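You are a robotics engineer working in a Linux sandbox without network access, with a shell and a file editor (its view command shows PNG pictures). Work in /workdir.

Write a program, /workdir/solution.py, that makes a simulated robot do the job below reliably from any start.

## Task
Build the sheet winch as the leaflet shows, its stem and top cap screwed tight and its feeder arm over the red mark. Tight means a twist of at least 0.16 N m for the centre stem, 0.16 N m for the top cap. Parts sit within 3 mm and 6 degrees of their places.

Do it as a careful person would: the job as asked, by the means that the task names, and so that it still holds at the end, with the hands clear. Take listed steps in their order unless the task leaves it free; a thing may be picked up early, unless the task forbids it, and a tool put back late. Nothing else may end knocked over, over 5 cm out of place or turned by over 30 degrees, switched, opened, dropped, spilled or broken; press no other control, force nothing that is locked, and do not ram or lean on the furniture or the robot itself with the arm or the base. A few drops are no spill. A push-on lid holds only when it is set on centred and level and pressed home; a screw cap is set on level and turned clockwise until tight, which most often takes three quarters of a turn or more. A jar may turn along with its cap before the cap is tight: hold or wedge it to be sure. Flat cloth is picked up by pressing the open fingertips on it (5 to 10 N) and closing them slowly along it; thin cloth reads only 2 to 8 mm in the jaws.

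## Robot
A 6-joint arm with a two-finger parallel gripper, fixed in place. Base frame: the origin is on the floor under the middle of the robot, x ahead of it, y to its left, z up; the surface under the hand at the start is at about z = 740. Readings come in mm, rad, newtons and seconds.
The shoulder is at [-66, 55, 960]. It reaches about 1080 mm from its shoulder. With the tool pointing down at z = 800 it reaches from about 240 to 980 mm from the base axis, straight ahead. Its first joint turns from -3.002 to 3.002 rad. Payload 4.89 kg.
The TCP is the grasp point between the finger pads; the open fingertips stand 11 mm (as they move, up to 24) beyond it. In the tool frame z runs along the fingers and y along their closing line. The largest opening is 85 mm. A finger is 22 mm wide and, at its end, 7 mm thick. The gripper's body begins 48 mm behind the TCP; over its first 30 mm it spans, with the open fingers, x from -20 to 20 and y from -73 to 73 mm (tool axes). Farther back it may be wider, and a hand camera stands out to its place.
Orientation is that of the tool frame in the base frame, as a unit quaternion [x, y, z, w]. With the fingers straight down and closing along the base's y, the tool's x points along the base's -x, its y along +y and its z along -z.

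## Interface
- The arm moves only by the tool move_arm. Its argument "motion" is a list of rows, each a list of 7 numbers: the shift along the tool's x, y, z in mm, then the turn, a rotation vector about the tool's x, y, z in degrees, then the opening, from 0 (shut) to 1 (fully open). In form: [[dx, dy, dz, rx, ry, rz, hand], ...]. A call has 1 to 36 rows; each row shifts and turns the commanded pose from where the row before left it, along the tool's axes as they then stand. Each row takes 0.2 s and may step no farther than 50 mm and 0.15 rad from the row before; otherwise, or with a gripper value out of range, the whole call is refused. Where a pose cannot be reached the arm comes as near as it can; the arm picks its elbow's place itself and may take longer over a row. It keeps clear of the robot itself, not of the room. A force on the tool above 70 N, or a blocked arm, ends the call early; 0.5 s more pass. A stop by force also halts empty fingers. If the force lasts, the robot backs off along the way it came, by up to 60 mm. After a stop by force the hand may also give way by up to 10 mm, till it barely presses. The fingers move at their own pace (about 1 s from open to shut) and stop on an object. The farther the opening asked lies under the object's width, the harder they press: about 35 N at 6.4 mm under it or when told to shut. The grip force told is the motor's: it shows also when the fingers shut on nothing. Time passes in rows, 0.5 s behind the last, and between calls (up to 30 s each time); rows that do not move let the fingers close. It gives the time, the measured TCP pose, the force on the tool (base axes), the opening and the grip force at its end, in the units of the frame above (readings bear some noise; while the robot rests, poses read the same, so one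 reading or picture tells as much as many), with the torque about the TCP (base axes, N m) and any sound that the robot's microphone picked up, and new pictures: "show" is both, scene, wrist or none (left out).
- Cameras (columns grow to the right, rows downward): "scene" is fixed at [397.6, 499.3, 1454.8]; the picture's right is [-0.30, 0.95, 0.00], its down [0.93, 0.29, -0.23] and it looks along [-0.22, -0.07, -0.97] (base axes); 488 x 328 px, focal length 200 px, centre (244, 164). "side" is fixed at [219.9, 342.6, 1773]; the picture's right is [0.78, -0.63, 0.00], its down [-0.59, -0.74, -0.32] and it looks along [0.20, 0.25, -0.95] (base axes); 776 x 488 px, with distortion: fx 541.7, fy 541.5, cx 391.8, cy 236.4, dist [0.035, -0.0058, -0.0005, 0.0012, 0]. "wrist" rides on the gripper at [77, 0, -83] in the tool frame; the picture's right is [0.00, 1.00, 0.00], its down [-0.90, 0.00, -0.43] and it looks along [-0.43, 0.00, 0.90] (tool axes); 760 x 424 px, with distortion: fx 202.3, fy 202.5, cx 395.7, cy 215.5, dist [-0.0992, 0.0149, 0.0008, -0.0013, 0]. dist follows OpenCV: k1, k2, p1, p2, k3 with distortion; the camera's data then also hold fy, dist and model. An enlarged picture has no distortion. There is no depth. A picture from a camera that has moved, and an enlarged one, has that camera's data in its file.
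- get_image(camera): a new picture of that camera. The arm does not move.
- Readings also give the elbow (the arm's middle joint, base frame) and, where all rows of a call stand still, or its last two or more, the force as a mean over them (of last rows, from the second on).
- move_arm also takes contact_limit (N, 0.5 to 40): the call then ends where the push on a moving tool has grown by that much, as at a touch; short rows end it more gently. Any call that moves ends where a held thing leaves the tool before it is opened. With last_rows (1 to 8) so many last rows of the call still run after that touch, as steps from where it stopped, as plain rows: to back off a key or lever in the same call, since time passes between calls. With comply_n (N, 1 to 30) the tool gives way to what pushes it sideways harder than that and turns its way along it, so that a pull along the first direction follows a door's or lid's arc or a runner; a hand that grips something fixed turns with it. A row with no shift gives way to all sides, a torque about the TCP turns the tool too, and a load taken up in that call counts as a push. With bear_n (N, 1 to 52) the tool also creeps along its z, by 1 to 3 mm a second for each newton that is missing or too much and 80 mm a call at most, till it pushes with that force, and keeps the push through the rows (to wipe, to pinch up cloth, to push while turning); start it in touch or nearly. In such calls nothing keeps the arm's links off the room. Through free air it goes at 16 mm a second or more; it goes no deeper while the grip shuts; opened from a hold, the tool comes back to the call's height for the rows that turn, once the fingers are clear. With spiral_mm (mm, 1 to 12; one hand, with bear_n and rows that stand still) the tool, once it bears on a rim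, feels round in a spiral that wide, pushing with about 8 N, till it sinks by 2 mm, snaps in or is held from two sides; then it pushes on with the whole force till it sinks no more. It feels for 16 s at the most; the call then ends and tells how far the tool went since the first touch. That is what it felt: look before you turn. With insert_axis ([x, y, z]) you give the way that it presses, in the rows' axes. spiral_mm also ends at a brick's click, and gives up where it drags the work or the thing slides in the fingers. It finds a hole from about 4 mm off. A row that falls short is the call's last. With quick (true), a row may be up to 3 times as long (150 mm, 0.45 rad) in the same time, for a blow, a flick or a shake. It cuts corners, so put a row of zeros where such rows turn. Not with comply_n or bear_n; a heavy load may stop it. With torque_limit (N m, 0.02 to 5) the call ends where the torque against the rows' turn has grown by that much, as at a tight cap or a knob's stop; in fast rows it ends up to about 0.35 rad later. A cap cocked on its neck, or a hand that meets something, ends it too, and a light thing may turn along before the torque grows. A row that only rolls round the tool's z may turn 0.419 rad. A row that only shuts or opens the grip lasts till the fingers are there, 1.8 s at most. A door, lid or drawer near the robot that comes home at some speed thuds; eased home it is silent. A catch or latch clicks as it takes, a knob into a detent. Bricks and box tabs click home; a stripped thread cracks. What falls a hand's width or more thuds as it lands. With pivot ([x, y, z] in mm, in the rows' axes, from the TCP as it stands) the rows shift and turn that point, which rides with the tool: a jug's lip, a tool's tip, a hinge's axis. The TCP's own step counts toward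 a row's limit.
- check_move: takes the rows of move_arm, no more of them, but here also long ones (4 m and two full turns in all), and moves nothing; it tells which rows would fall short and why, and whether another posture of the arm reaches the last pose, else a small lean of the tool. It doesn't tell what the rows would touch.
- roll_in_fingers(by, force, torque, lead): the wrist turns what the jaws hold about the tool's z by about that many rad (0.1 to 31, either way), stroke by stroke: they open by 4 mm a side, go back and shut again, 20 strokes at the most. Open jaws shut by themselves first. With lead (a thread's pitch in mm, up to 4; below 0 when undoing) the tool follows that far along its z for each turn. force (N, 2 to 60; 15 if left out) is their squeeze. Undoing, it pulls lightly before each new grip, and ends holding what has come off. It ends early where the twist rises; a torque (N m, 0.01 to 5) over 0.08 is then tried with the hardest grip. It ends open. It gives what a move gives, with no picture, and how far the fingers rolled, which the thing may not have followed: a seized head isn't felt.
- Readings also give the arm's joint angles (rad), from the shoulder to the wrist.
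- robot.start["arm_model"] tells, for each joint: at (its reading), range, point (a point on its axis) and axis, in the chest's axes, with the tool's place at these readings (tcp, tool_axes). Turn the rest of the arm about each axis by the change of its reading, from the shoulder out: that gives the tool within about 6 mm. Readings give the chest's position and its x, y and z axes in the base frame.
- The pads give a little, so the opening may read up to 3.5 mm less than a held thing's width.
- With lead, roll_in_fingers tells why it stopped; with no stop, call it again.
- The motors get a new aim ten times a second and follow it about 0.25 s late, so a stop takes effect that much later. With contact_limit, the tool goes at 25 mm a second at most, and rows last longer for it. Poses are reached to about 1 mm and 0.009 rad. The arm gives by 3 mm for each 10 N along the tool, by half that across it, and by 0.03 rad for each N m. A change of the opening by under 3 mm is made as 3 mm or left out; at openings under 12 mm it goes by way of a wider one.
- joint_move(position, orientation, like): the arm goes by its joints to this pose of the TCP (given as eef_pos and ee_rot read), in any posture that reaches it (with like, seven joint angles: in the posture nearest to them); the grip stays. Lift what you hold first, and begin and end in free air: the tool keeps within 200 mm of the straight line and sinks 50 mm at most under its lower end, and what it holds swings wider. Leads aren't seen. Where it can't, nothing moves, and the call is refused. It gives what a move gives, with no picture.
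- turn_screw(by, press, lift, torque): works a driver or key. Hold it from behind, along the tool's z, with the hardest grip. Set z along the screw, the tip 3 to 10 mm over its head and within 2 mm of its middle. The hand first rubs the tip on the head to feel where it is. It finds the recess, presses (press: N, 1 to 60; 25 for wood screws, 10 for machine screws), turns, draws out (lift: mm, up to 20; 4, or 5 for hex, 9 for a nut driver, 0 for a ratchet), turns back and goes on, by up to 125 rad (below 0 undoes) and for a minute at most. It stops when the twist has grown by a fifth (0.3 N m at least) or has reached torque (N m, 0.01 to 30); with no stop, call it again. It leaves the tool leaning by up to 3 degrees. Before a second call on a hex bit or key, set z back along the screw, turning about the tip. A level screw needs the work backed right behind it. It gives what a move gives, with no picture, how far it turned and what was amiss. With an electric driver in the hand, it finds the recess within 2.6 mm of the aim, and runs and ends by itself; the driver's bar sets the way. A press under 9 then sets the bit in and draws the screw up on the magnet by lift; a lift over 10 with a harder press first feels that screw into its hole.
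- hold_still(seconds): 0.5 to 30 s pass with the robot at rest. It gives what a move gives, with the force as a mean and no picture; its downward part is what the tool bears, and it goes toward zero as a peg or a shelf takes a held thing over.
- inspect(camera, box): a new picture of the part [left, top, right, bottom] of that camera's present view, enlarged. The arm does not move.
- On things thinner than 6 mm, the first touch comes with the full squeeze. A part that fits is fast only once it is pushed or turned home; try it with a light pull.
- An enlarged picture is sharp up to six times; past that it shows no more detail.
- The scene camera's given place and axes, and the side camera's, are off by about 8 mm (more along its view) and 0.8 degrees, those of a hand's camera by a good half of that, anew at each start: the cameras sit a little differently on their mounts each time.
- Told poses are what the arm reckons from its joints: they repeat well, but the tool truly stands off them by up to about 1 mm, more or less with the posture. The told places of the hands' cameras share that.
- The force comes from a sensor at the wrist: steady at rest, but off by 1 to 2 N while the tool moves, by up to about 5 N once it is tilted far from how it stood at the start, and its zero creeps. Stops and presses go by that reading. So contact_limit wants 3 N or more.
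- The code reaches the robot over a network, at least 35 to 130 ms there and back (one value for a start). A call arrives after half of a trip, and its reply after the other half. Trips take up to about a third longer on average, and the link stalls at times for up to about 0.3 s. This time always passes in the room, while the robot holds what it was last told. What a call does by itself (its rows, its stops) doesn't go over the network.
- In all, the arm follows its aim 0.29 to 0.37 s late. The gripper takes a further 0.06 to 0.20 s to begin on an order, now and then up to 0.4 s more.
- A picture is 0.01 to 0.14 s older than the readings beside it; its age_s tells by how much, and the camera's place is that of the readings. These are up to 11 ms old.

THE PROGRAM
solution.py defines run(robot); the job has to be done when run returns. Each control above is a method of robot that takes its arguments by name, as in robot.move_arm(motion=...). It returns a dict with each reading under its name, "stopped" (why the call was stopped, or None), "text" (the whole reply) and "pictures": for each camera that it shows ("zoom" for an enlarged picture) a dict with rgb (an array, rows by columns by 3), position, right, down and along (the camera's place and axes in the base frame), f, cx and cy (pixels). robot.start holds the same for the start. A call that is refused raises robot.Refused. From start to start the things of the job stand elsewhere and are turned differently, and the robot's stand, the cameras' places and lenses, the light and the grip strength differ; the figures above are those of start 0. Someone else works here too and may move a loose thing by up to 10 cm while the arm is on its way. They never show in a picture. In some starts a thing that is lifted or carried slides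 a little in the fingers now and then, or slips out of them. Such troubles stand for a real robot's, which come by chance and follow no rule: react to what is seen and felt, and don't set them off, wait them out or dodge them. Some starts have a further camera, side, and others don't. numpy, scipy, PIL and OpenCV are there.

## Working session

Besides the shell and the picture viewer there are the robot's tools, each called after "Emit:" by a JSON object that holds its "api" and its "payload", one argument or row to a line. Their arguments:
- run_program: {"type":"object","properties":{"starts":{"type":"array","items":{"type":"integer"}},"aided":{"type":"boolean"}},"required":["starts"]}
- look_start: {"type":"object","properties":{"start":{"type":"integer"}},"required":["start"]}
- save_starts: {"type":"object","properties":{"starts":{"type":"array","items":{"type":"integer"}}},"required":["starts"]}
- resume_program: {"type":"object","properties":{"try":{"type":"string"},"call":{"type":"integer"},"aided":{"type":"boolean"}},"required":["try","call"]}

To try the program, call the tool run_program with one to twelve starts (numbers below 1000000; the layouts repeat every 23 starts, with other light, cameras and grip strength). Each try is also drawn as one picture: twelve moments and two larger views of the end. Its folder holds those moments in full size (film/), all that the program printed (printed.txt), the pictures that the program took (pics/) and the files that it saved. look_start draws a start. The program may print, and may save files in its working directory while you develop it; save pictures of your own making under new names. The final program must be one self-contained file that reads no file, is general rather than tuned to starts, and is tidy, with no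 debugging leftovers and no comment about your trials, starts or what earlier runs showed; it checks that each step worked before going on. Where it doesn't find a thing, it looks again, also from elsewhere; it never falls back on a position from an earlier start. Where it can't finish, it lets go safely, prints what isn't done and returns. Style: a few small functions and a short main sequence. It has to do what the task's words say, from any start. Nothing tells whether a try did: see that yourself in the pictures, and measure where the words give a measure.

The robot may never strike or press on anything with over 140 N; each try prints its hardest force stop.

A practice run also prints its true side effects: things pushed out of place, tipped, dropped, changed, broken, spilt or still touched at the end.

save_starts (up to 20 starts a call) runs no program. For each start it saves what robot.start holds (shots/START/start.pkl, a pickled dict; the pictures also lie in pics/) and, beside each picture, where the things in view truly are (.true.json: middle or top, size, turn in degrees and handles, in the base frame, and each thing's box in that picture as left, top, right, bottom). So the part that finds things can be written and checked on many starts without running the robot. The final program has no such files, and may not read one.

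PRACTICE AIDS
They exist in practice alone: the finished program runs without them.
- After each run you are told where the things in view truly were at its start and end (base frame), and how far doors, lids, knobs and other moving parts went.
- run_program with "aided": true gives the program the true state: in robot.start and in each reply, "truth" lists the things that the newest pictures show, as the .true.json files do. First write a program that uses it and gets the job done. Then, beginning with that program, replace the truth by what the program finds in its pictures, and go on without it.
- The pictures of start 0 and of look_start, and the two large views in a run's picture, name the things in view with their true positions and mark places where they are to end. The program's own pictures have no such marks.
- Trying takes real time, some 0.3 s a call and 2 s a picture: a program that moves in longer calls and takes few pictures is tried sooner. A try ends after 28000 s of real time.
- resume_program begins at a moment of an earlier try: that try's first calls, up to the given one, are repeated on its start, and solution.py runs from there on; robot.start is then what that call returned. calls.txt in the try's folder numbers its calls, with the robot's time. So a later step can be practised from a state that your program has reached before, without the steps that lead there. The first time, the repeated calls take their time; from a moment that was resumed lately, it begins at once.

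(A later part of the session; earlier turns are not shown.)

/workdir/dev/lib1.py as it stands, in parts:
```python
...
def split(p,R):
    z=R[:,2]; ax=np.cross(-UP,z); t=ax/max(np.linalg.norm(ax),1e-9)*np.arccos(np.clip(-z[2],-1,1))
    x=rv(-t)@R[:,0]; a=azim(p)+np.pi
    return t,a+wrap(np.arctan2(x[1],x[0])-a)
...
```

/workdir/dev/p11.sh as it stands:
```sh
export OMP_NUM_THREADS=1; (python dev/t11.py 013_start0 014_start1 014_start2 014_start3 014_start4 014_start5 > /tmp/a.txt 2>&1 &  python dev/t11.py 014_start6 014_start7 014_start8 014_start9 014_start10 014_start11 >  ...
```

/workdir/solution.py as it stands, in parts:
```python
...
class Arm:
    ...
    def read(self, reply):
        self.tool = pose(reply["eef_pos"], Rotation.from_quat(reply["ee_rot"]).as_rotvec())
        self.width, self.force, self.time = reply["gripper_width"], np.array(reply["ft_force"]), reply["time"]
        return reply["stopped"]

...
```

```bash
cd /workdir && cat src/[a-y]_*.py > solution.py && python - <<'E'
import ast,collections,re
s=open('solution.py').read(); t=ast.parse(s)
defs=[n.name for n in ast.walk(t) if isinstance(n,(ast.FunctionDef,ast.ClassDef))]+[x.id for n in t.body if isinstance(n,ast.Assign) for g in n.targets for x in ast.walk(g) if isinstance(x,ast.Name)]
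print('unused',[d for d in set(defs) if len(re.findall(r'\b'+d+r'\b',s))<2])
import builtins
stored={n.id for n in ast.walk(t) if isinstance(n,ast.Name) and isinstance(n.ctx,ast.Store)}|set(defs)|{a.arg for n in ast.walk(t) if isinstance(n,ast.arguments) for a in n.args+[x for x in (n.vararg,n.kwarg) if x]}|set(dir(builtins))|{'np','cv2','least_squares','linear_sum_assignment','cKDTree','Rotation','trouble'}
print('undefined',{n.id for n in ast.walk(t) if isinstance(n,ast.Name)}-stored)
print([l for l in s.split('\n') if '#' in l and '-----' not in l])
E
sh dev/p11.sh 150; cp solution.py dev/final1.py
```

```text
unused []
undefined set()
['# Against the white base plate: ranges (least, most) of log(red / green), log(blue / green) and log(green).', '# The same part twice: taken by its head, and by its shank.', "# The leaflet's steps: each part's seat, along the line of the pin holes and above the base's disc.", '        if part.kind in (SHAFT, SHANK):  # Lifted by its head, a lying shaft would swing in the fingers.']
013_start0 16 missing [] time 1.1 43.7 maxerr (2.6, 'main shaft')
   weakest [('feeder arm', 0.57), ('top cap', 0.65), ('gear pin', 0.65)]
   false [('gear pin', 0.53, [67.0, -62.0]), ('drum washer', 0.49, [79.0, -172.0]), ('bearing', 0.39, [399.0, -108.0]), ('top cap', 0.38, [196.0, -198
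014_start1 16 missing [] time 0.9 45.2 maxerr (4.9, 'bearing')
   weakest [('top cap', 0.6), ('drum', 0.63), ('main shaft', 0.64)]
   false [('drum washer', 0.64, [56.0, -126.0]), ('top cap', 0.43, [26.0, 136.0]), ('gear pin', 0.43, [-239.0, 356.0]), ('gear', 0.41, [-378.0, 161.0]
014_start2 16 missing [] time 1.0 47.6 maxerr (3.8, 'top cap')
   weakest [('main shaft', 0.55), ('top cap', 0.66), ('bearing', 0.68)]
   false [('drum washer', 0.89, [407.0, 14.0]), ('drum washer', 0.87, [407.0, 14.0]), ('drum washer', 0.48, [236.0, -165.0]), ('drum washer', 0.4, [40
014_start3 16 missing [] time 1.1 44.3 maxerr (5.8, 'feeder arm')
   weakest [('top cap', 0.65), ('gear pin', 0.66), ('gear', 0.74)]
   false [('drum washer', 0.81, [-65.0, -45.0]), ('drum washer', 0.79, [-65.0, -44.0]), ('top cap', 0.39, [-65.0, -44.0]), ('top cap', 0.36, [-172.0, 
014_start4 16 missing [] time 0.9 47.4 maxerr (2.2, 'feeder arm')
   weakest [('main shaft', 0.43), ('bearing', 0.6), ('gear pin', 0.66)]
   false [('drum washer', 0.74, [172.0, -63.0]), ('drum washer', 0.74, [172.0, -63.0]), ('gear', 0.44, [-373.0, 39.0]), ('top cap', 0.41, [175.0, -61.
014_start5 16 missing [] time 0.9 43.4 maxerr (3.2, 'bearing')
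   weakest [('main shaft', 0.44), ('top cap', 0.65), ('gear', 0.65)]
   false [('top cap', 0.54, [304.0, 15.0]), ('top cap', 0.53, [303.0, 15.0]), ('top cap', 0.44, [-122.0, 20.0]), ('top cap', 0.42, [-122.0, 20.0]), ('
014_start6 16 missing [] time 1.1 42.7 maxerr (4.5, 'main shaft')
   weakest [('main shaft', 0.61), ('drum', 0.63), ('feeder arm', 0.63)]
   false [('drum washer', 0.54, [96.0, -137.0]), ('gear', 0.39, [-422.0, -64.0]), ('gear pin', 0.37, [-632.0, 50.0]), ('feeder arm', 0.34, [-92.0, -12
014_start7 16 missing [] time 1.1 45.1 maxerr (3.8, 'bearing')
   weakest [('main shaft', 0.47), ('gear pin', 0.57), ('top cap', 0.65)]
   false [('drum washer', 0.42, [166.0, -144.0]), ('top cap', 0.36, [-171.0, -82.0]), ('bearing', 0.36, [335.0, 234.0]), ('top cap', 0.36, [168.0, -14
014_start8 16 missing [] time 1.1 45.0 maxerr (4.1, 'main shaft')
   weakest [('gear pin', 0.37), ('main shaft', 0.45), ('bearing', 0.61)]
   false [('top cap', 0.39, [359.0, -179.0]), ('top cap', 0.36, [-163.0, -46.0]), ('gear pin', 0.35, [-201.0, 378.0]), ('top cap', 0.34, [-165.0, -46.
014_start9 16 missing [] time 0.9 36.9 maxerr (4.1, 'main shaft')
   weakest [('main shaft', 0.5), ('gear pin', 0.54), ('top cap', 0.63)]
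   false [('drum washer', 0.96, [64.0, 46.0]), ('drum washer', 0.96, [65.0, 46.0]), ('drum washer', 0.54, [130.0, -132.0]), ('top cap', 0.41, [-152.0,
014_start10 16 missing [] time 0.9 46.4 maxerr (1.4, 'gear pin')
   weakest [('main shaft', 0.54), ('top cap', 0.61), ('feeder arm', 0.7)]
   false [('drum washer', 0.7, [233.0, -85.0]), ('drum washer', 0.69, [233.0, -85.0]), ('drum washer', 0.52, [118.0, 143.0]), ('gear', 0.43, [-226.0, 
014_start11 16 missing [] time 1.0 42.1 maxerr (4.2, 'main shaft')
   weakest [('main shaft', 0.64), ('gear pin', 0.64), ('top cap', 0.65)]
   false [('drum washer', 0.67, [168.0, -140.0]), ('drum washer', 0.49, [170.0, -140.0]), ('top cap', 0.44, [-235.0, -123.0]), ('drum washer', 0.39, [
```

Emit:
{"api": "run_program", "payload": {
  "starts": [28,12,13,14,15,16,17,18,19,20,21,22]
}}

```text
start 28: the program ran to its end; ended at 1253 s after 536 calls; force stops 0; side effects: none; picture: runs/024_start28/film.png
truly, at the start (base frame, mm): gear pin middle [455.0, 597.0, 754.0], turned -99.0 degrees; winch gear middle [208.0, 983.0, 747.0], turned 121.0 degrees; gear pin middle [265.0, 777.0, 754.0], turned -93.0 degrees; winch gear middle [5.0, 869.0, 747.0], turned 134.0 degrees; main shaft middle [252.0, 890.0, 807.0], turned -50.0 degrees; drum washer middle [232.0, 703.0, 756.0], turned -42.0 degrees; roller bearing middle [45.0, 790.0, 750.0], turned -41.0 degrees; roller bearing middle [81.0, 515.0, 750.0], turned -52.0 degrees; bearing spacer middle [110.0, 664.0, 746.0], turned 155.0 degrees; ribbed drum middle [629.0, 455.0, 795.0], turned 111.0 degrees; lower jaw middle [398.0, 293.0, 744.0], turned -2.0 degrees; stripper ring middle [538.0, 233.0, 743.0], turned -6.0 degrees; upper jaw middle [263.0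, 419.0, 745.0], turned 28.0 degrees; feeder arm middle [518.0, 389.0, 744.0], turned -59.0 degrees; centre stem middle [13.0, 953.0, 760.0], turned -130.0 degrees; top cap middle [436.0, 689.0, 749.0], turned -66.0 degrees
truly, at the end (base frame, mm): gear pin middle [283.0, 622.0, 766.0], turned -23.0 degrees; winch gear middle [325.0, 580.0, 769.0], turned 165.0 degrees; gear pin middle [325.0, 580.0, 766.0], turned -33.0 degrees; winch gear middle [283.0, 622.0, 769.0], turned 164.0 degrees; main shaft middle [304.0, 602.0, 837.0], turned -63.0 degrees; drum washer middle [304.0, 601.0, 790.0], turned -56.0 degrees; roller bearing middle [304.0, 600.0, 834.0], turned -57.0 degrees; roller bearing middle [304.0, 601.0, 802.0], turned -68.0 degrees; bearing spacer middle [304.0, 601.0, 818.0], turned 140.0 degrees; ribbed drum middle [304.0, 600.0, 818.0], turned 144.0 degrees; lower jaw middle [304.0, 601.0, 854.0], turned 24.0 degrees; stripper ring middle [304.0, 601.0, 861.0], turned 42.0 degrees; upper jaw middle [304.0, 601.0, 869.0], turned 45.0 degrees; feeder arm middle [297.0, 593.0, 867.0], turned -42.0 degrees; centre stem middle [304.0, 601.0, 825.0], turned 144.0 degrees; top cap middle [304.0, 601.0, 892.0], turned -55.0 degrees
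Trying again: the lower jaw is not where it was.
The winch is built.

start 12: the program ran to its end; ended at 1191 s after 558 calls; force stops 0; side effects: none; picture: runs/024_start12/film.png
truly, at the start (base frame, mm): gear pin middle [583.0, 370.0, 754.0], turned 172.0 degrees; winch gear middle [468.0, 695.0, 747.0], turned 126.0 degrees; gear pin middle [200.0, 777.0, 754.0], turned 162.0 degrees; winch gear middle [272.0, 661.0, 747.0], turned 99.0 degrees; main shaft middle [300.0, 805.0, 807.0], turned -51.0 degrees; drum washer middle [296.0, 582.0, 756.0], turned -68.0 degrees; roller bearing middle [117.0, 821.0, 750.0], turned -178.0 degrees; roller bearing middle [179.0, 546.0, 750.0], turned 68.0 degrees; bearing spacer middle [176.0, 688.0, 746.0], turned -168.0 degrees; ribbed drum middle [747.0, 385.0, 795.0], turned -46.0 degrees; lower jaw middle [676.0, 191.0, 744.0], turned 174.0 degrees; stripper ring middle [821.0, 215.0, 743.0], turned 113.0 degrees; upper jaw middle [370.0, 381.0, 745.0], turned -23.0 degrees; feeder arm middle [671.0, 546.0, 744.0], turned -156.0 degrees; centre stem middle [334.0, 918.0, 760.0], turned 89.0 degrees; top cap middle [584.0, 635.0, 749.0], turned -102.0 degrees
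truly, at the end (base frame, mm): gear pin middle [466.0, 510.0, 766.0], turned 111.0 degrees; winch gear middle [424.0, 552.0, 769.0], turned 55.0 degrees; gear pin middle [425.0, 552.0, 766.0], turned 57.0 degrees; winch gear middle [466.0, 510.0, 769.0], turned 156.0 degrees; main shaft middle [445.0, 531.0, 837.0], turned -67.0 degrees; drum washer middle [445.0, 531.0, 790.0], turned -80.0 degrees; roller bearing middle [445.0, 530.0, 802.0], turned 151.0 degrees; roller bearing middle [445.0, 531.0, 834.0], turned 53.0 degrees; bearing spacer middle [445.0, 530.0, 818.0], turned 164.0 degrees; ribbed drum middle [445.0, 530.0, 818.0], turned -14.0 degrees; lower jaw middle [446.0, 530.0, 854.0], turned -141.0 degrees; stripper ring middle [445.0, 530.0, 861.0], turned 145.0 degrees; upper jaw middle [446.0, 530.0, 869.0], turned -7.0 degrees; feeder arm middle [439.0, 524.0, 867.0], turned -43.0 degrees; centre stem middle [445.0, 530.0, 825.0], turned -149.0 degrees; top cap middle [445.0, 530.0, 892.0], turned -90.0 degrees
Trying again: the gear is not where it was.
Trying again: the centre stem has to be taken another way.
The winch is built.

start 13: the program ran to its end; ended at 1100 s after 529 calls; force stops 0; side effects: none; picture: runs/024_start13/film.png
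truly, at the start (base frame, mm): gear pin middle [449.0, 133.0, 754.0], turned 91.0 degrees; winch gear middle [446.0, -127.0, 747.0], turned -3.0 degrees; gear pin middle [710.0, -5.0, 754.0], turned -80.0 degrees; winch gear middle [545.0, 365.0, 747.0], turned -41.0 degrees; main shaft middle [662.0, 181.0, 807.0], turned -81.0 degrees; drum washer middle [580.0, 66.0, 756.0], turned -92.0 degrees; roller bearing middle [899.0, 194.0, 750.0], turned -160.0 degrees; roller bearing middle [800.0, 348.0, 750.0], turned 19.0 degrees; bearing spacer middle [408.0, -51.0, 746.0], turned 84.0 degrees; ribbed drum middle [836.0, -411.0, 795.0], turned -38.0 degrees; lower jaw middle [480.0, -378.0, 744.0], turned 83.0 degrees; stripper ring middle [377.0, -523.0, 743.0], turned -22.0 degrees; upper jaw middle [648.0, -416.0, 745.0], turned -137.0 degrees; feeder arm middle [376.0, -162.0, 744.0], turned -111.0 degrees; centre stem middle [573.0, 283.0, 760.0], turned 114.0 degrees; top cap middle [702.0, -176.0, 749.0], turned -157.0 degrees
truly, at the end (base frame, mm): gear pin middle [590.0, -119.0, 766.0], turned 1.0 degrees; winch gear middle [590.0, -60.0, 769.0], turned -33.0 degrees; gear pin middle [590.0, -61.0, 766.0], turned -156.0 degrees; winch gear middle [590.0, -120.0, 769.0], turned -131.0 degrees; main shaft middle [590.0, -91.0, 837.0], turned -110.0 degrees; drum washer middle [590.0, -90.0, 790.0], turned -113.0 degrees; roller bearing middle [590.0, -91.0, 834.0], turned 159.0 degrees; roller bearing middle [590.0, -90.0, 802.0], turned -18.0 degrees; bearing spacer middle [590.0, -90.0, 818.0], turned 92.0 degrees; ribbed drum middle [590.0, -90.0, 818.0], turned -31.0 degrees; lower jaw middle [589.0, -90.0, 854.0], turned 104.0 degrees; stripper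 ring middle [589.0, -91.0, 861.0], turned 16.0 degrees; upper jaw middle [590.0, -89.0, 869.0], turned -112.0 degrees; feeder arm middle [580.0, -89.0, 867.0], turned -97.0 degrees; centre stem middle [590.0, -90.0, 825.0], turned -73.0 degrees; top cap middle [590.0, -90.0, 892.0], turned -151.0 degrees
The winch is built.

start 14: the program ran to its end; ended at 1248 s after 586 calls; force stops 0; side effects: none; picture: runs/024_start14/film.png
truly, at the start (base frame, mm): gear pin middle [359.0, 811.0, 754.0], turned 11.0 degrees; winch gear middle [454.0, 662.0, 747.0], turned 19.0 degrees; gear pin middle [345.0, 849.0, 754.0], turned -107.0 degrees; winch gear middle [323.0, 596.0, 747.0], turned 154.0 degrees; main shaft middle [318.0, 753.0, 807.0], turned -59.0 degrees; drum washer middle [232.0, 609.0, 756.0], turned -45.0 degrees; roller bearing middle [135.0, 680.0, 750.0], turned 49.0 degrees; roller bearing middle [253.0, 526.0, 750.0], turned 16.0 degrees; bearing spacer middle [172.0, 872.0, 746.0], turned 133.0 degrees; ribbed drum middle [791.0, 372.0, 795.0], turned 92.0 degrees; lower jaw middle [483.0, 327.0, 744.0], turned -73.0 degrees; stripper ring middle [708.0, 245.0, 743.0], turned -120.0 degrees; upper jaw middle [513.0, 186.0, 745.0], turned -117.0 degrees; feeder arm middle [717.0, 140.0, 744.0], turned -28.0 degrees; centre stem middle [264.0, 905.0, 759.0], turned 80.0 degrees; top cap middle [558.0, 572.0, 749.0], turned -4.0 degrees
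truly, at the end (base frame, mm): gear pin middle [389.0, 516.0, 766.0], turned 41.0 degrees; winch gear middle [432.0, 475.0, 769.0], turned -56.0 degrees; gear pin middle [431.0, 474.0, 766.0], turned -91.0 degrees; winch gear middle [390.0, 517.0, 769.0], turned 79.0 degrees; main shaft middle [409.0, 495.0, 837.0], turned -82.0 degrees; drum washer middle [410.0, 496.0, 790.0], turned 14.0 degrees; roller bearing middle [410.0, 495.0, 802.0], turned 13.0 degrees; roller bearing middle [411.0, 495.0, 834.0], turned -7.0 degrees; bearing spacer middle [411.0, 495.0, 818.0], turned 94.0 degrees; ribbed drum middle [411.0, 496.0, 818.0], turned 113.0 degrees; lower jaw middle [410.0, 495.0, 854.0], turned -64.0 degrees; stripper ring middle [410.0, 496.0, 861.0], turned -96.0 degrees; upper jaw middle [410.0, 495.0, 869.0], turned -93.0 degrees; feeder arm middle [403.0, 488.0, 867.0], turned -50.0 degrees; centre stem middle [410.0, 495.0, 825.0], turned 169.0 degrees; top cap middle [410.0, 495.0, 892.0], turned 2.0 degrees
Trying again: the centre stem has to be taken another way.
Trying again: the arm was stopped on its way.
Trying again: the arm was stopped on its way.
The winch is built.

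start 15: the program ran to its end; ended at 1249 s after 611 calls; force stops 0; side effects: none; picture: runs/024_start15/film.png
truly, at the start (base frame, mm): gear pin middle [521.0, 575.0, 754.0], turned 83.0 degrees; winch gear middle [97.0, 770.0, 747.0], turned 169.0 degrees; gear pin middle [340.0, 623.0, 754.0], turned 31.0 degrees; winch gear middle [290.0, 929.0, 747.0], turned -103.0 degrees; main shaft middle [370.0, 760.0, 807.0], turned -66.0 degrees; drum washer middle [267.0, 629.0, 756.0], turned -27.0 degrees; roller bearing middle [88.0, 585.0, 750.0], turned -70.0 degrees; roller bearing middle [426.0, 838.0, 750.0], turned 16.0 degrees; bearing spacer middle [33.0, 723.0, 746.0], turned -119.0 degrees; ribbed drum middle [736.0, 324.0, 795.0], turned 49.0 degrees; lower jaw middle [524.0, 340.0, 744.0], turned 90.0 degrees; stripper ring middle [656.0, 210.0, 743.0], turned -147.0 degrees; upper jaw middle [309.0, 318.0, 745.0], turned 55.0 degrees; feeder arm middle [650.0, 79.0, 744.0], turned 62.0 degrees; centre stem middle [6.0, 769.0, 764.0], turned 53.0 degrees; top cap middle [576.0, 530.0, 749.0], turned -154.0 degrees
truly, at the end (base frame, mm): gear pin middle [389.0, 516.0, 766.0], turned 172.0 degrees; winch gear middle [431.0, 474.0, 769.0], turned -163.0 degrees; gear pin middle [431.0, 474.0, 766.0], turned -61.0 degrees; winch gear middle [389.0, 517.0, 769.0], turned -59.0 degrees; main shaft middle [410.0, 496.0, 837.0], turned -83.0 degrees; drum washer middle [410.0, 495.0, 790.0], turned -126.0 degrees; roller bearing middle [410.0, 495.0, 802.0], turned -106.0 degrees; roller bearing middle [410.0, 495.0, 834.0], turned -7.0 degrees; bearing spacer middle [410.0, 495.0, 818.0], turned -153.0 degrees; ribbed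 drum middle [410.0, 494.0, 818.0], turned 73.0 degrees; lower jaw middle [410.0, 494.0, 854.0], turned 113.0 degrees; stripper ring middle [409.0, 494.0, 861.0], turned -122.0 degrees; upper jaw middle [410.0, 494.0, 869.0], turned 64.0 degrees; feeder arm middle [403.0, 488.0, 867.0], turned -49.0 degrees; centre stem middle [410.0, 495.0, 825.0], turned 109.0 degrees; top cap middle [410.0, 495.0, 892.0], turned -151.0 degrees
Trying again: the drum washer would not go on.
Trying again: the fingers did not get hold of the drum washer.
The winch is built.

start 16: the program ran to its end; ended at 1134 s after 536 calls; force stops 0; side effects: none; picture: runs/024_start16/film.png
truly, at the start (base frame, mm): gear pin middle [944.0, 112.0, 754.0], turned -132.0 degrees; winch gear middle [597.0, 135.0, 747.0], turned -29.0 degrees; gear pin middle [545.0, 287.0, 754.0], turned -60.0 degrees; winch gear middle [1001.0, 432.0, 747.0], turned 7.0 degrees; main shaft middle [808.0, 415.0, 807.0], turned -95.0 degrees; drum washer middle [717.0, 288.0, 756.0], turned -80.0 degrees; roller bearing middle [883.0, 224.0, 750.0], turned -116.0 degrees; roller bearing middle [628.0, 524.0, 750.0], turned -125.0 degrees; bearing spacer middle [661.0, 376.0, 746.0], turned -157.0 degrees; ribbed drum middle [935.0, -181.0, 795.0], turned -88.0 degrees; lower jaw middle [791.0, -150.0, 744.0], turned 20.0 degrees; stripper ring middle [896.0, 12.0, 743.0], turned -103.0 degrees; upper jaw middle [744.0, 0.0, 745.0], turned -132.0 degrees; feeder arm middle [619.0, -132.0, 744.0], turned -30.0 degrees; centre stem middle [851.0, 489.0, 765.0], turned -96.0 degrees; top cap middle [494.0, 63.0, 749.0], turned -128.0 degrees
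truly, at the end (base frame, mm): gear pin middle [740.0, 189.0, 766.0], turned -42.0 degrees; winch gear middle [740.0, 189.0, 769.0], turned -90.0 degrees; gear pin middle [740.0, 130.0, 766.0], turned 15.0 degrees; winch gear middle [740.0, 131.0, 769.0], turned 52.0 degrees; main shaft middle [740.0, 159.0, 837.0], turned -113.0 degrees; drum washer middle [740.0, 160.0, 790.0], turned -95.0 degrees; roller bearing middle [740.0, 160.0, 834.0], turned -116.0 degrees; roller bearing middle [740.0, 160.0, 802.0], turned -153.0 degrees; bearing spacer middle [740.0, 159.0, 818.0], turned -174.0 degrees; ribbed drum middle [740.0, 160.0, 818.0], turned -57.0 degrees; lower jaw middle [739.0, 160.0, 854.0], turned 48.0 degrees; stripper ring middle [740.0, 159.0, 861.0], turned -89.0 degrees; upper jaw middle [740.0, 160.0, 869.0], turned -117.0 degrees; feeder arm middle [730.0, 160.0, 867.0], turned -89.0 degrees; centre stem middle [740.0, 160.0, 825.0], turned -170.0 degrees; top cap middle [740.0, 160.0, 892.0], turned -102.0 degrees
Trying again: the fingers did not get hold of the centre stem.
Trying again: the centre stem has to be taken another way.
The winch is built.

start 17: the program ran to its end; ended at 1221 s after 543 calls; force stops 0; side effects: none; picture: runs/024_start17/film.png
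truly, at the start (base frame, mm): gear pin middle [545.0, 371.0, 754.0], turned 169.0 degrees; winch gear middle [479.0, 934.0, 747.0], turned -171.0 degrees; gear pin middle [347.0, 711.0, 754.0], turned 112.0 degrees; winch gear middle [408.0, 665.0, 747.0], turned 111.0 degrees; main shaft middle [417.0, 767.0, 807.0], turned -34.0 degrees; drum washer middle [337.0, 624.0, 756.0], turned -58.0 degrees; roller bearing middle [333.0, 961.0, 750.0], turned -137.0 degrees; roller bearing middle [513.0, 845.0, 750.0], turned 35.0 degrees; bearing spacer middle [293.0, 687.0, 746.0], turned 106.0 degrees; ribbed drum middle [866.0, 371.0, 795.0], turned 179.0 degrees; lower jaw middle [362.0, 468.0, 744.0], turned 13.0 degrees; stripper ring middle [726.0, 612.0, 743.0], turned 91.0 degrees; upper jaw middle [660.0, 331.0, 745.0], turned 170.0 degrees; feeder arm middle [711.0, 249.0, 744.0], turned 136.0 degrees; centre stem middle [225.0, 713.0, 760.0], turned -14.0 degrees; top cap middle [584.0, 690.0, 749.0], turned 127.0 degrees
truly, at the end (base frame, mm): gear pin middle [495.0, 551.0, 767.0], turned 108.0 degrees; winch gear middle [537.0, 509.0, 769.0], turned 98.0 degrees; gear pin middle [537.0, 510.0, 766.0], turned 7.0 degrees; winch gear middle [495.0, 551.0, 769.0], turned 35.0 degrees; main shaft middle [517.0, 530.0, 837.0], turned -59.0 degrees; drum washer middle [516.0, 530.0, 790.0], turned -85.0 degrees; roller bearing middle [516.0, 530.0, 834.0], turned -174.0 degrees; roller bearing middle [516.0, 531.0, 802.0], turned 7.0 degrees; bearing spacer middle [516.0, 530.0, 818.0], turned 84.0 degrees; ribbed drum middle [516.0, 530.0, 818.0], turned -157.0 degrees; lower jaw middle [516.0, 529.0, 854.0], turned 7.0 degrees; stripper ring middle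 [517.0, 530.0, 861.0], turned 86.0 degrees; upper jaw middle [517.0, 530.0, 869.0], turned -166.0 degrees; feeder arm middle [509.0, 524.0, 867.0], turned -48.0 degrees; centre stem middle [516.0, 530.0, 825.0], turned -120.0 degrees; top cap middle [516.0, 530.0, 892.0], turned 135.0 degrees
Trying again: the arm was stopped on its way.
Trying again: the arm was stopped on its way.
The winch is built.

start 18: the program ran to its end; ended at 7 s after 5 calls; force stops 0; side effects: none; picture: runs/024_start18/film.png
truly, at the start (base frame, mm): gear pin middle [318.0, 502.0, 754.0], turned 19.0 degrees; winch gear middle [429.0, 478.0, 747.0], turned 46.0 degrees; gear pin middle [241.0, 557.0, 754.0], turned -108.0 degrees; winch gear middle [329.0, 942.0, 747.0], turned 141.0 degrees; main shaft middle [272.0, 813.0, 807.0], turned -43.0 degrees; drum washer middle [251.0, 729.0, 756.0], turned -37.0 degrees; roller bearing middle [78.0, 737.0, 750.0], turned 153.0 degrees; roller bearing middle [137.0, 694.0, 750.0], turned -103.0 degrees; bearing spacer middle [181.0, 606.0, 746.0], turned 37.0 degrees; ribbed drum middle [832.0, 518.0, 795.0], turned -175.0 degrees; lower jaw middle [499.0, 361.0, 744.0], turned -165.0 degrees; stripper ring middle [623.0, 196.0, 743.0], turned 123.0 degrees; upper jaw middle [569.0, 289.0, 745.0], turned 43.0 degrees; feeder arm middle [499.0, 731.0, 744.0], turned -150.0 degrees; centre stem middle [10.0, 791.0, 760.0], turned -171.0 degrees; top cap middle [388.0, 379.0, 749.0], turned 28.0 degrees
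truly, at the end (base frame, mm): gear pin middle [318.0, 502.0, 754.0], turned 19.0 degrees; winch gear middle [429.0, 478.0, 747.0], turned 46.0 degrees; gear pin middle [241.0, 557.0, 754.0], turned -108.0 degrees; winch gear middle [329.0, 942.0, 747.0], turned 141.0 degrees; main shaft middle [272.0, 813.0, 807.0], turned -43.0 degrees; drum washer middle [251.0, 729.0, 756.0], turned -37.0 degrees; roller bearing middle [78.0, 737.0, 750.0], turned 153.0 degrees; roller bearing middle [137.0, 694.0, 750.0], turned -103.0 degrees; bearing spacer middle [181.0, 606.0, 746.0], turned 37.0 degrees; ribbed drum middle [832.0, 518.0, 795.0], turned -175.0 degrees; lower jaw middle [499.0, 361.0, 744.0], turned -165.0 degrees; stripper ring middle [623.0, 196.0, 743.0], turned 123.0 degrees; upper jaw middle [569.0, 289.0, 745.0], turned 43.0 degrees; feeder arm middle [499.0, 731.0, 744.0], turned -150.0 degrees; centre stem middle [10.0, 791.0, 760.0], turned -171.0 degrees; top cap middle [388.0, 379.0, 749.0], turned 28.0 degrees
Stopped: the arm was stopped on its way. Not fitted: gear pin, gear pin, gear, gear, centre stem, main shaft, drum washer, bearing, red spacer, bearing, drum, lower jaw, stripper ring, upper jaw, feeder arm, top cap.

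start 19: the program ran to its end; ended at 1203 s after 558 calls; force stops 0; side effects: none; picture: runs/024_start19/film.png
truly, at the start (base frame, mm): gear pin middle [433.0, 459.0, 754.0], turned 52.0 degrees; winch gear middle [22.0, 899.0, 747.0], turned 48.0 degrees; gear pin middle [462.0, 560.0, 754.0], turned 19.0 degrees; winch gear middle [303.0, 855.0, 747.0], turned 44.0 degrees; main shaft middle [205.0, 762.0, 807.0], turned -40.0 degrees; drum washer middle [175.0, 596.0, 756.0], turned -38.0 degrees; roller bearing middle [391.0, 646.0, 750.0], turned -63.0 degrees; roller bearing middle [2.0, 807.0, 750.0], turned -78.0 degrees; bearing spacer middle [10.0, 554.0, 746.0], turned 26.0 degrees; ribbed drum middle [668.0, 355.0, 795.0], turned 55.0 degrees; lower jaw middle [235.0, 311.0, 744.0], turned 113.0 degrees; stripper ring middle [448.0, 391.0, 743.0], turned -22.0 degrees; upper jaw middle [398.0, 170.0, 745.0], turned 154.0 degrees; feeder arm middle [569.0, 274.0, 744.0], turned 49.0 degrees; centre stem middle [150.0, 685.0, 760.0], turned 114.0 degrees; top cap middle [476.0, 623.0, 749.0], turned 130.0 degrees
truly, at the end (base frame, mm): gear pin middle [325.0, 510.0, 766.0], turned 142.0 degrees; winch gear middle [325.0, 509.0, 769.0], turned 78.0 degrees; gear pin middle [283.0, 551.0, 766.0], turned 109.0 degrees; winch gear middle [283.0, 551.0, 769.0], turned 88.0 degrees; main shaft middle [304.0, 530.0, 837.0], turned -56.0 degrees; drum washer middle [304.0, 530.0, 790.0], turned -65.0 degrees; roller bearing middle [304.0, 530.0, 834.0], turned -71.0 degrees; roller bearing middle [304.0, 530.0, 802.0], turned -116.0 degrees; bearing spacer middle [304.0, 530.0, 818.0], turned -11.0 degrees; ribbed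 drum middle [304.0, 530.0, 818.0], turned 75.0 degrees; lower jaw middle [304.0, 530.0, 854.0], turned 117.0 degrees; stripper ring middle [304.0, 530.0, 861.0], turned -12.0 degrees; upper jaw middle [304.0, 530.0, 869.0], turned -170.0 degrees; feeder arm middle [296.0, 524.0, 867.0], turned -53.0 degrees; centre stem middle [304.0, 530.0, 825.0], turned -80.0 degrees; top cap middle [304.0, 530.0, 892.0], turned 130.0 degrees
Trying again: the stripper ring is not where it was.
The winch is built.

start 20: the program ran to its end; ended at 1221 s after 568 calls; force stops 0; side effects: none; picture: runs/024_start20/film.png
truly, at the start (base frame, mm): gear pin middle [260.0, 804.0, 754.0], turned -144.0 degrees; winch gear middle [276.0, 748.0, 747.0], turned -96.0 degrees; gear pin middle [473.0, 941.0, 754.0], turned -6.0 degrees; winch gear middle [550.0, 646.0, 747.0], turned 107.0 degrees; main shaft middle [399.0, 846.0, 807.0], turned -39.0 degrees; drum washer middle [330.0, 631.0, 756.0], turned -60.0 degrees; roller bearing middle [396.0, 719.0, 750.0], turned 112.0 degrees; roller bearing middle [231.0, 582.0, 750.0], turned 52.0 degrees; bearing spacer middle [620.0, 626.0, 746.0], turned -151.0 degrees; ribbed drum middle [857.0, 499.0, 795.0], turned -102.0 degrees; lower jaw middle [520.0, 411.0, 744.0], turned -61.0 degrees; stripper ring middle [846.0, 234.0, 743.0], turned 134.0 degrees; upper jaw middle [537.0, 223.0, 745.0], turned -157.0 degrees; feeder arm middle [402.0, 359.0, 744.0], turned -30.0 degrees; centre stem middle [151.0, 762.0, 760.0], turned 136.0 degrees; top cap middle [365.0, 474.0, 749.0], turned 83.0 degrees
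truly, at the end (base frame, mm): gear pin middle [460.0, 587.0, 767.0], turned 98.0 degrees; winch gear middle [460.0, 586.0, 769.0], turned 175.0 degrees; gear pin middle [502.0, 545.0, 766.0], turned -5.0 degrees; winch gear middle [502.0, 545.0, 769.0], turned 48.0 degrees; main shaft middle [482.0, 566.0, 837.0], turned -55.0 degrees; drum washer middle [481.0, 565.0, 790.0], turned -83.0 degrees; roller bearing middle [481.0, 566.0, 802.0], turned 93.0 degrees; roller bearing middle [481.0, 566.0, 834.0], turned 31.0 degrees; bearing spacer middle [481.0, 566.0, 818.0], turned 144.0 degrees; ribbed drum middle [480.0, 566.0, 818.0], turned -94.0 degrees; lower jaw middle [480.0, 565.0, 854.0], turned -54.0 degrees; stripper ring middle [480.0, 565.0, 861.0], turned 157.0 degrees; upper jaw middle [480.0, 565.0, 869.0], turned -133.0 degrees; feeder arm middle [473.0, 560.0, 867.0], turned -51.0 degrees; centre stem middle [481.0, 566.0, 825.0], turned 2.0 degrees; top cap middle [481.0, 566.0, 892.0], turned 86.0 degrees
Trying again: the red spacer would not go on.
The winch is built.

start 21: the program ran to its end; ended at 1109 s after 534 calls; force stops 0; side effects: none; picture: runs/024_start21/film.png
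truly, at the start (base frame, mm): gear pin middle [218.0, 618.0, 754.0], turned 104.0 degrees; winch gear middle [488.0, 569.0, 747.0], turned -115.0 degrees; gear pin middle [292.0, 764.0, 754.0], turned 83.0 degrees; winch gear middle [116.0, 581.0, 747.0], turned -69.0 degrees; main shaft middle [251.0, 725.0, 807.0], turned -46.0 degrees; drum washer middle [166.0, 450.0, 756.0], turned -21.0 degrees; roller bearing middle [302.0, 572.0, 750.0], turned -136.0 degrees; roller bearing middle [13.0, 563.0, 750.0], turned 105.0 degrees; bearing spacer middle [259.0, 899.0, 746.0], turned -124.0 degrees; ribbed drum middle [798.0, 396.0, 795.0], turned 44.0 degrees; lower jaw middle [326.0, 186.0, 744.0], turned 16.0 degrees; stripper ring middle [656.0, 159.0, 743.0], turned -78.0 degrees; upper jaw middle [262.0, 300.0, 745.0], turned -102.0 degrees; feeder arm middle [561.0, 524.0, 744.0], turned -101.0 degrees; centre stem middle [70.0, 785.0, 760.0], turned -174.0 degrees; top cap middle [567.0, 192.0, 749.0], turned -70.0 degrees
truly, at the end (base frame, mm): gear pin middle [395.0, 439.0, 766.0], turned 0.0 degrees; winch gear middle [354.0, 480.0, 769.0], turned -174.0 degrees; gear pin middle [354.0, 480.0, 766.0], turned 37.0 degrees; winch gear middle [395.0, 439.0, 769.0], turned -160.0 degrees; main shaft middle [375.0, 460.0, 837.0], turned -79.0 degrees; drum washer middle [375.0, 459.0, 790.0], turned -46.0 degrees; roller bearing middle [375.0, 459.0, 802.0], turned -166.0 degrees; roller bearing middle [374.0, 459.0, 834.0], turned 56.0 degrees; bearing spacer middle [375.0, 460.0, 818.0], turned -162.0 degrees; ribbed drum middle [374.0, 460.0, 818.0], turned 66.0 degrees; lower jaw middle [374.0, 460.0, 854.0], turned 37.0 degrees; stripper ring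 middle [374.0, 460.0, 861.0], turned 30.0 degrees; upper jaw middle [373.0, 460.0, 869.0], turned -94.0 degrees; feeder arm middle [367.0, 453.0, 867.0], turned -53.0 degrees; centre stem middle [375.0, 460.0, 825.0], turned 159.0 degrees; top cap middle [375.0, 460.0, 892.0], turned -39.0 degrees
Trying again: the centre stem has to be taken another way.
Trying again: the arm was stopped on its way.
The winch is built.

start 22: the program ran to its end; ended at 1393 s after 620 calls; force stops 0; side effects: none; picture: runs/024_start22/film.png
truly, at the start (base frame, mm): gear pin middle [413.0, 839.0, 754.0], turned 46.0 degrees; winch gear middle [311.0, 674.0, 747.0], turned 15.0 degrees; gear pin middle [231.0, 720.0, 754.0], turned 131.0 degrees; winch gear middle [341.0, 423.0, 747.0], turned 103.0 degrees; main shaft middle [390.0, 755.0, 807.0], turned -45.0 degrees; drum washer middle [309.0, 561.0, 756.0], turned -20.0 degrees; roller bearing middle [291.0, 742.0, 750.0], turned -159.0 degrees; roller bearing middle [471.0, 788.0, 750.0], turned 155.0 degrees; bearing spacer middle [416.0, 359.0, 746.0], turned 144.0 degrees; ribbed drum middle [898.0, 434.0, 795.0], turned -39.0 degrees; lower jaw middle [614.0, 601.0, 744.0], turned -16.0 degrees; stripper ring middle [798.0, 291.0, 743.0], turned -53.0 degrees; upper jaw middle [668.0, 490.0, 745.0], turned -19.0 degrees; feeder arm middle [590.0, 310.0, 744.0], turned 66.0 degrees; centre stem middle [464.0, 612.0, 766.0], turned 43.0 degrees; top cap middle [401.0, 648.0, 749.0], turned -34.0 degrees
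truly, at the end (base frame, mm): gear pin middle [460.0, 516.0, 766.0], turned -15.0 degrees; winch gear middle [460.0, 516.0, 769.0], turned -59.0 degrees; gear pin middle [502.0, 474.0, 766.0], turned 26.0 degrees; winch gear middle [502.0, 474.0, 769.0], turned 43.0 degrees; main shaft middle [481.0, 495.0, 837.0], turned -57.0 degrees; drum washer middle [480.0, 495.0, 790.0], turned -29.0 degrees; roller bearing middle [481.0, 495.0, 834.0], turned 172.0 degrees; roller bearing middle [481.0, 495.0, 802.0], turned 144.0 degrees; ribbed drum middle [481.0, 495.0, 818.0], turned -23.0 degrees; lower jaw middle [481.0, 494.0, 854.0], turned -13.0 degrees; stripper ring middle [480.0, 494.0, 861.0], turned -22.0 degrees; upper jaw middle [480.0, 494.0, 869.0], turned -4.0 degrees; feeder arm middle [474.0, 488.0, 867.0], turned -43.0 degrees; centre stem middle [481.0, 495.0, 825.0], turned 31.0 degrees; top cap middle [481.0, 495.0, 892.0], turned -39.0 degrees; washer rest middle [309.0, 561.0, 747.0], turned -20.0 degrees
Trying again: the arm was stopped on its way.
Trying again: the fingers did not get hold of the drum washer.
Trying again: the bearing is not where it was.
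The winch is built.
```

```bash
cd /workdir; cat runs/024_start18/calls.txt; ls runs/024_start18/pics; tail -28 runs/024_start19/calls.txt; cat runs/024_start18/pics/000_wrist.json | head -c 600
```

```text
1 1.2 s move_arm
2 4.2 s move_arm
3 4.2 s inspect
4 5.9 s move_arm
5 7.0 s move_arm
000_scene.json
000_scene.png
000_side.json
000_side.png
000_wrist.json
000_wrist.png
003_zoom.json
003_zoom.png
531 1068.8 s move_arm
532 1070.0 s move_arm
533 1072.4 s move_arm
534 1073.8 s move_arm
535 1075.3 s move_arm
536 1078.7 s move_arm
537 1078.8 s inspect
538 1080.4 s move_arm
539 1082.8 s move_arm
540 1084.1 s move_arm
541 1086.5 s move_arm
542 1086.6 s inspect
543 1089.3 s move_arm
544 1089.4 s inspect
545 1091.8 s move_arm
546 1091.9 s inspect
547 1094.8 s move_arm
548 1096.0 s move_arm
549 1098.3 s move_arm
550 1154.3 s roll_in_fingers
551 1193.5 s roll_in_fingers
552 1195.7 s move_arm
553 1195.8 s inspect
554 1198.3 s move_arm
555 1198.4 s inspect
556 1200.9 s move_arm
557 1201.0 s inspect
558 1202.8 s move_arm
{"position": [-31.3, 434.9, 1171.6], "right": [0.0003, 1.0, -0.0002], "down": [0.9024, -0.0003, 0.4309], "along": [0.4309, -0.0003, -0.9024], "f": 202.3, "cx": 395.7, "cy": 215.5, "fy": 202.5, "dist": [-0.0992, 0.0149, 0.0008, -0.0013, 0], "model": "radial", "age_s": 0.03}
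```

View /workdir/runs/024_start18/film.png

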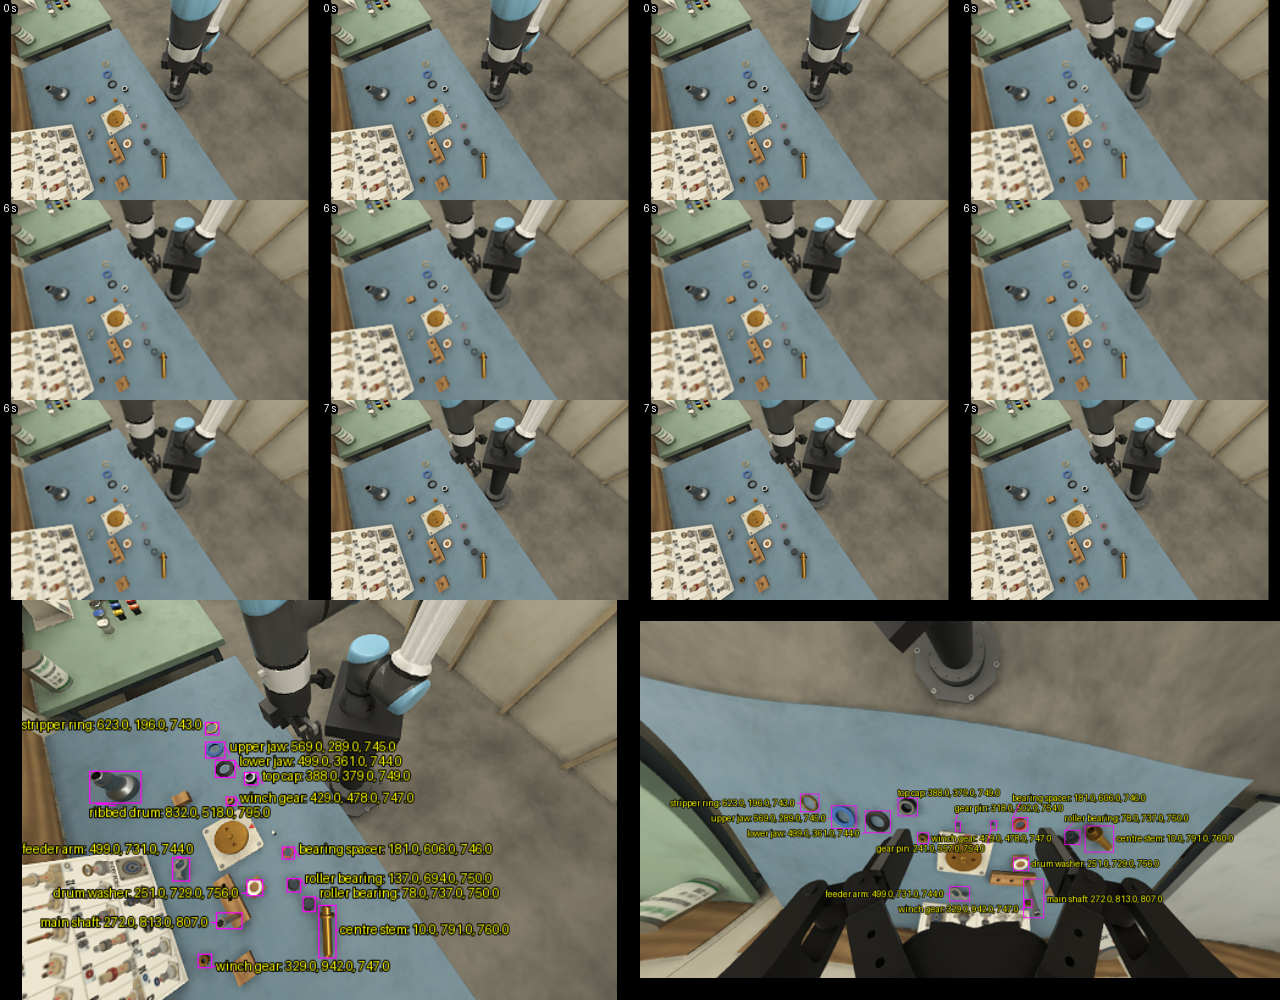

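```bash
cd /workdir; ls; ls src dev runs | head -120; wc -l src/*.py
```

```text
__pycache__
data
dev
pics
runs
shots
solution.py
src
src_v1
src_v2
src_v3
start0
dev:
cal0.npy
dbg.py
e1.py
e10.py
e11.py
e12.py
e13.py
e2.py
e3.py
e4.py
e5.py
e6.py
e7.py
e8.py
e9.py
final1.py
last.sh
lg.sh
lib0.py
lib1.py
mk.sh
mkset.py
mont.py
off.py
p11.sh
p21.sh
pick.py
show.py
t1.py
t10.py
t11.py
t12.py
t13.py
t14.py
t15.py
t16.py
t17.py
t18.py
t19.py
t2.py
t20.py
t21.py
t22.py
t23.py
t24.py
t25.py
t26.py
t27.py
t28.py
t3.py
t30.py
t31.py
t32.py
t33.py
t34.py
t4.py
t5.py
t6.py
t7.py
t8.py
t9.py
tune.py
tune2.py
vis0.py

runs:
002_start0
003_start0
004_start0
005_start0
006_start0
007_start0
008_start0
009_start0
010_start0
011_start0
011_start1
011_start3
012_start10
012_start11
012_start2
012_start4
012_start5
012_start6
012_start7
012_start8
012_start9
013_start0
014_start1
014_start10
014_start11
014_start2
014_start3
014_start4
014_start5
014_start6
014_start7
014_start8
014_start9
015_start0
015_start1
015_start10
015_start11
015_start2
015_start3
015_start4
015_start5
015_start7
015_start9
016_start0
016_start1
016_start2
016_start3
016_start4
016_start5
016_start7
016_start9
017_start0
017_start3
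   94 src/a_geom.py
  152 src/b_arm.py
  216 src/c_view.py
  153 src/d_parts.py
  266 src/e_bench.py
  178 src/f_plan.py
  170 src/g_look.py
  195 src/h_work.py
 1424 total
```

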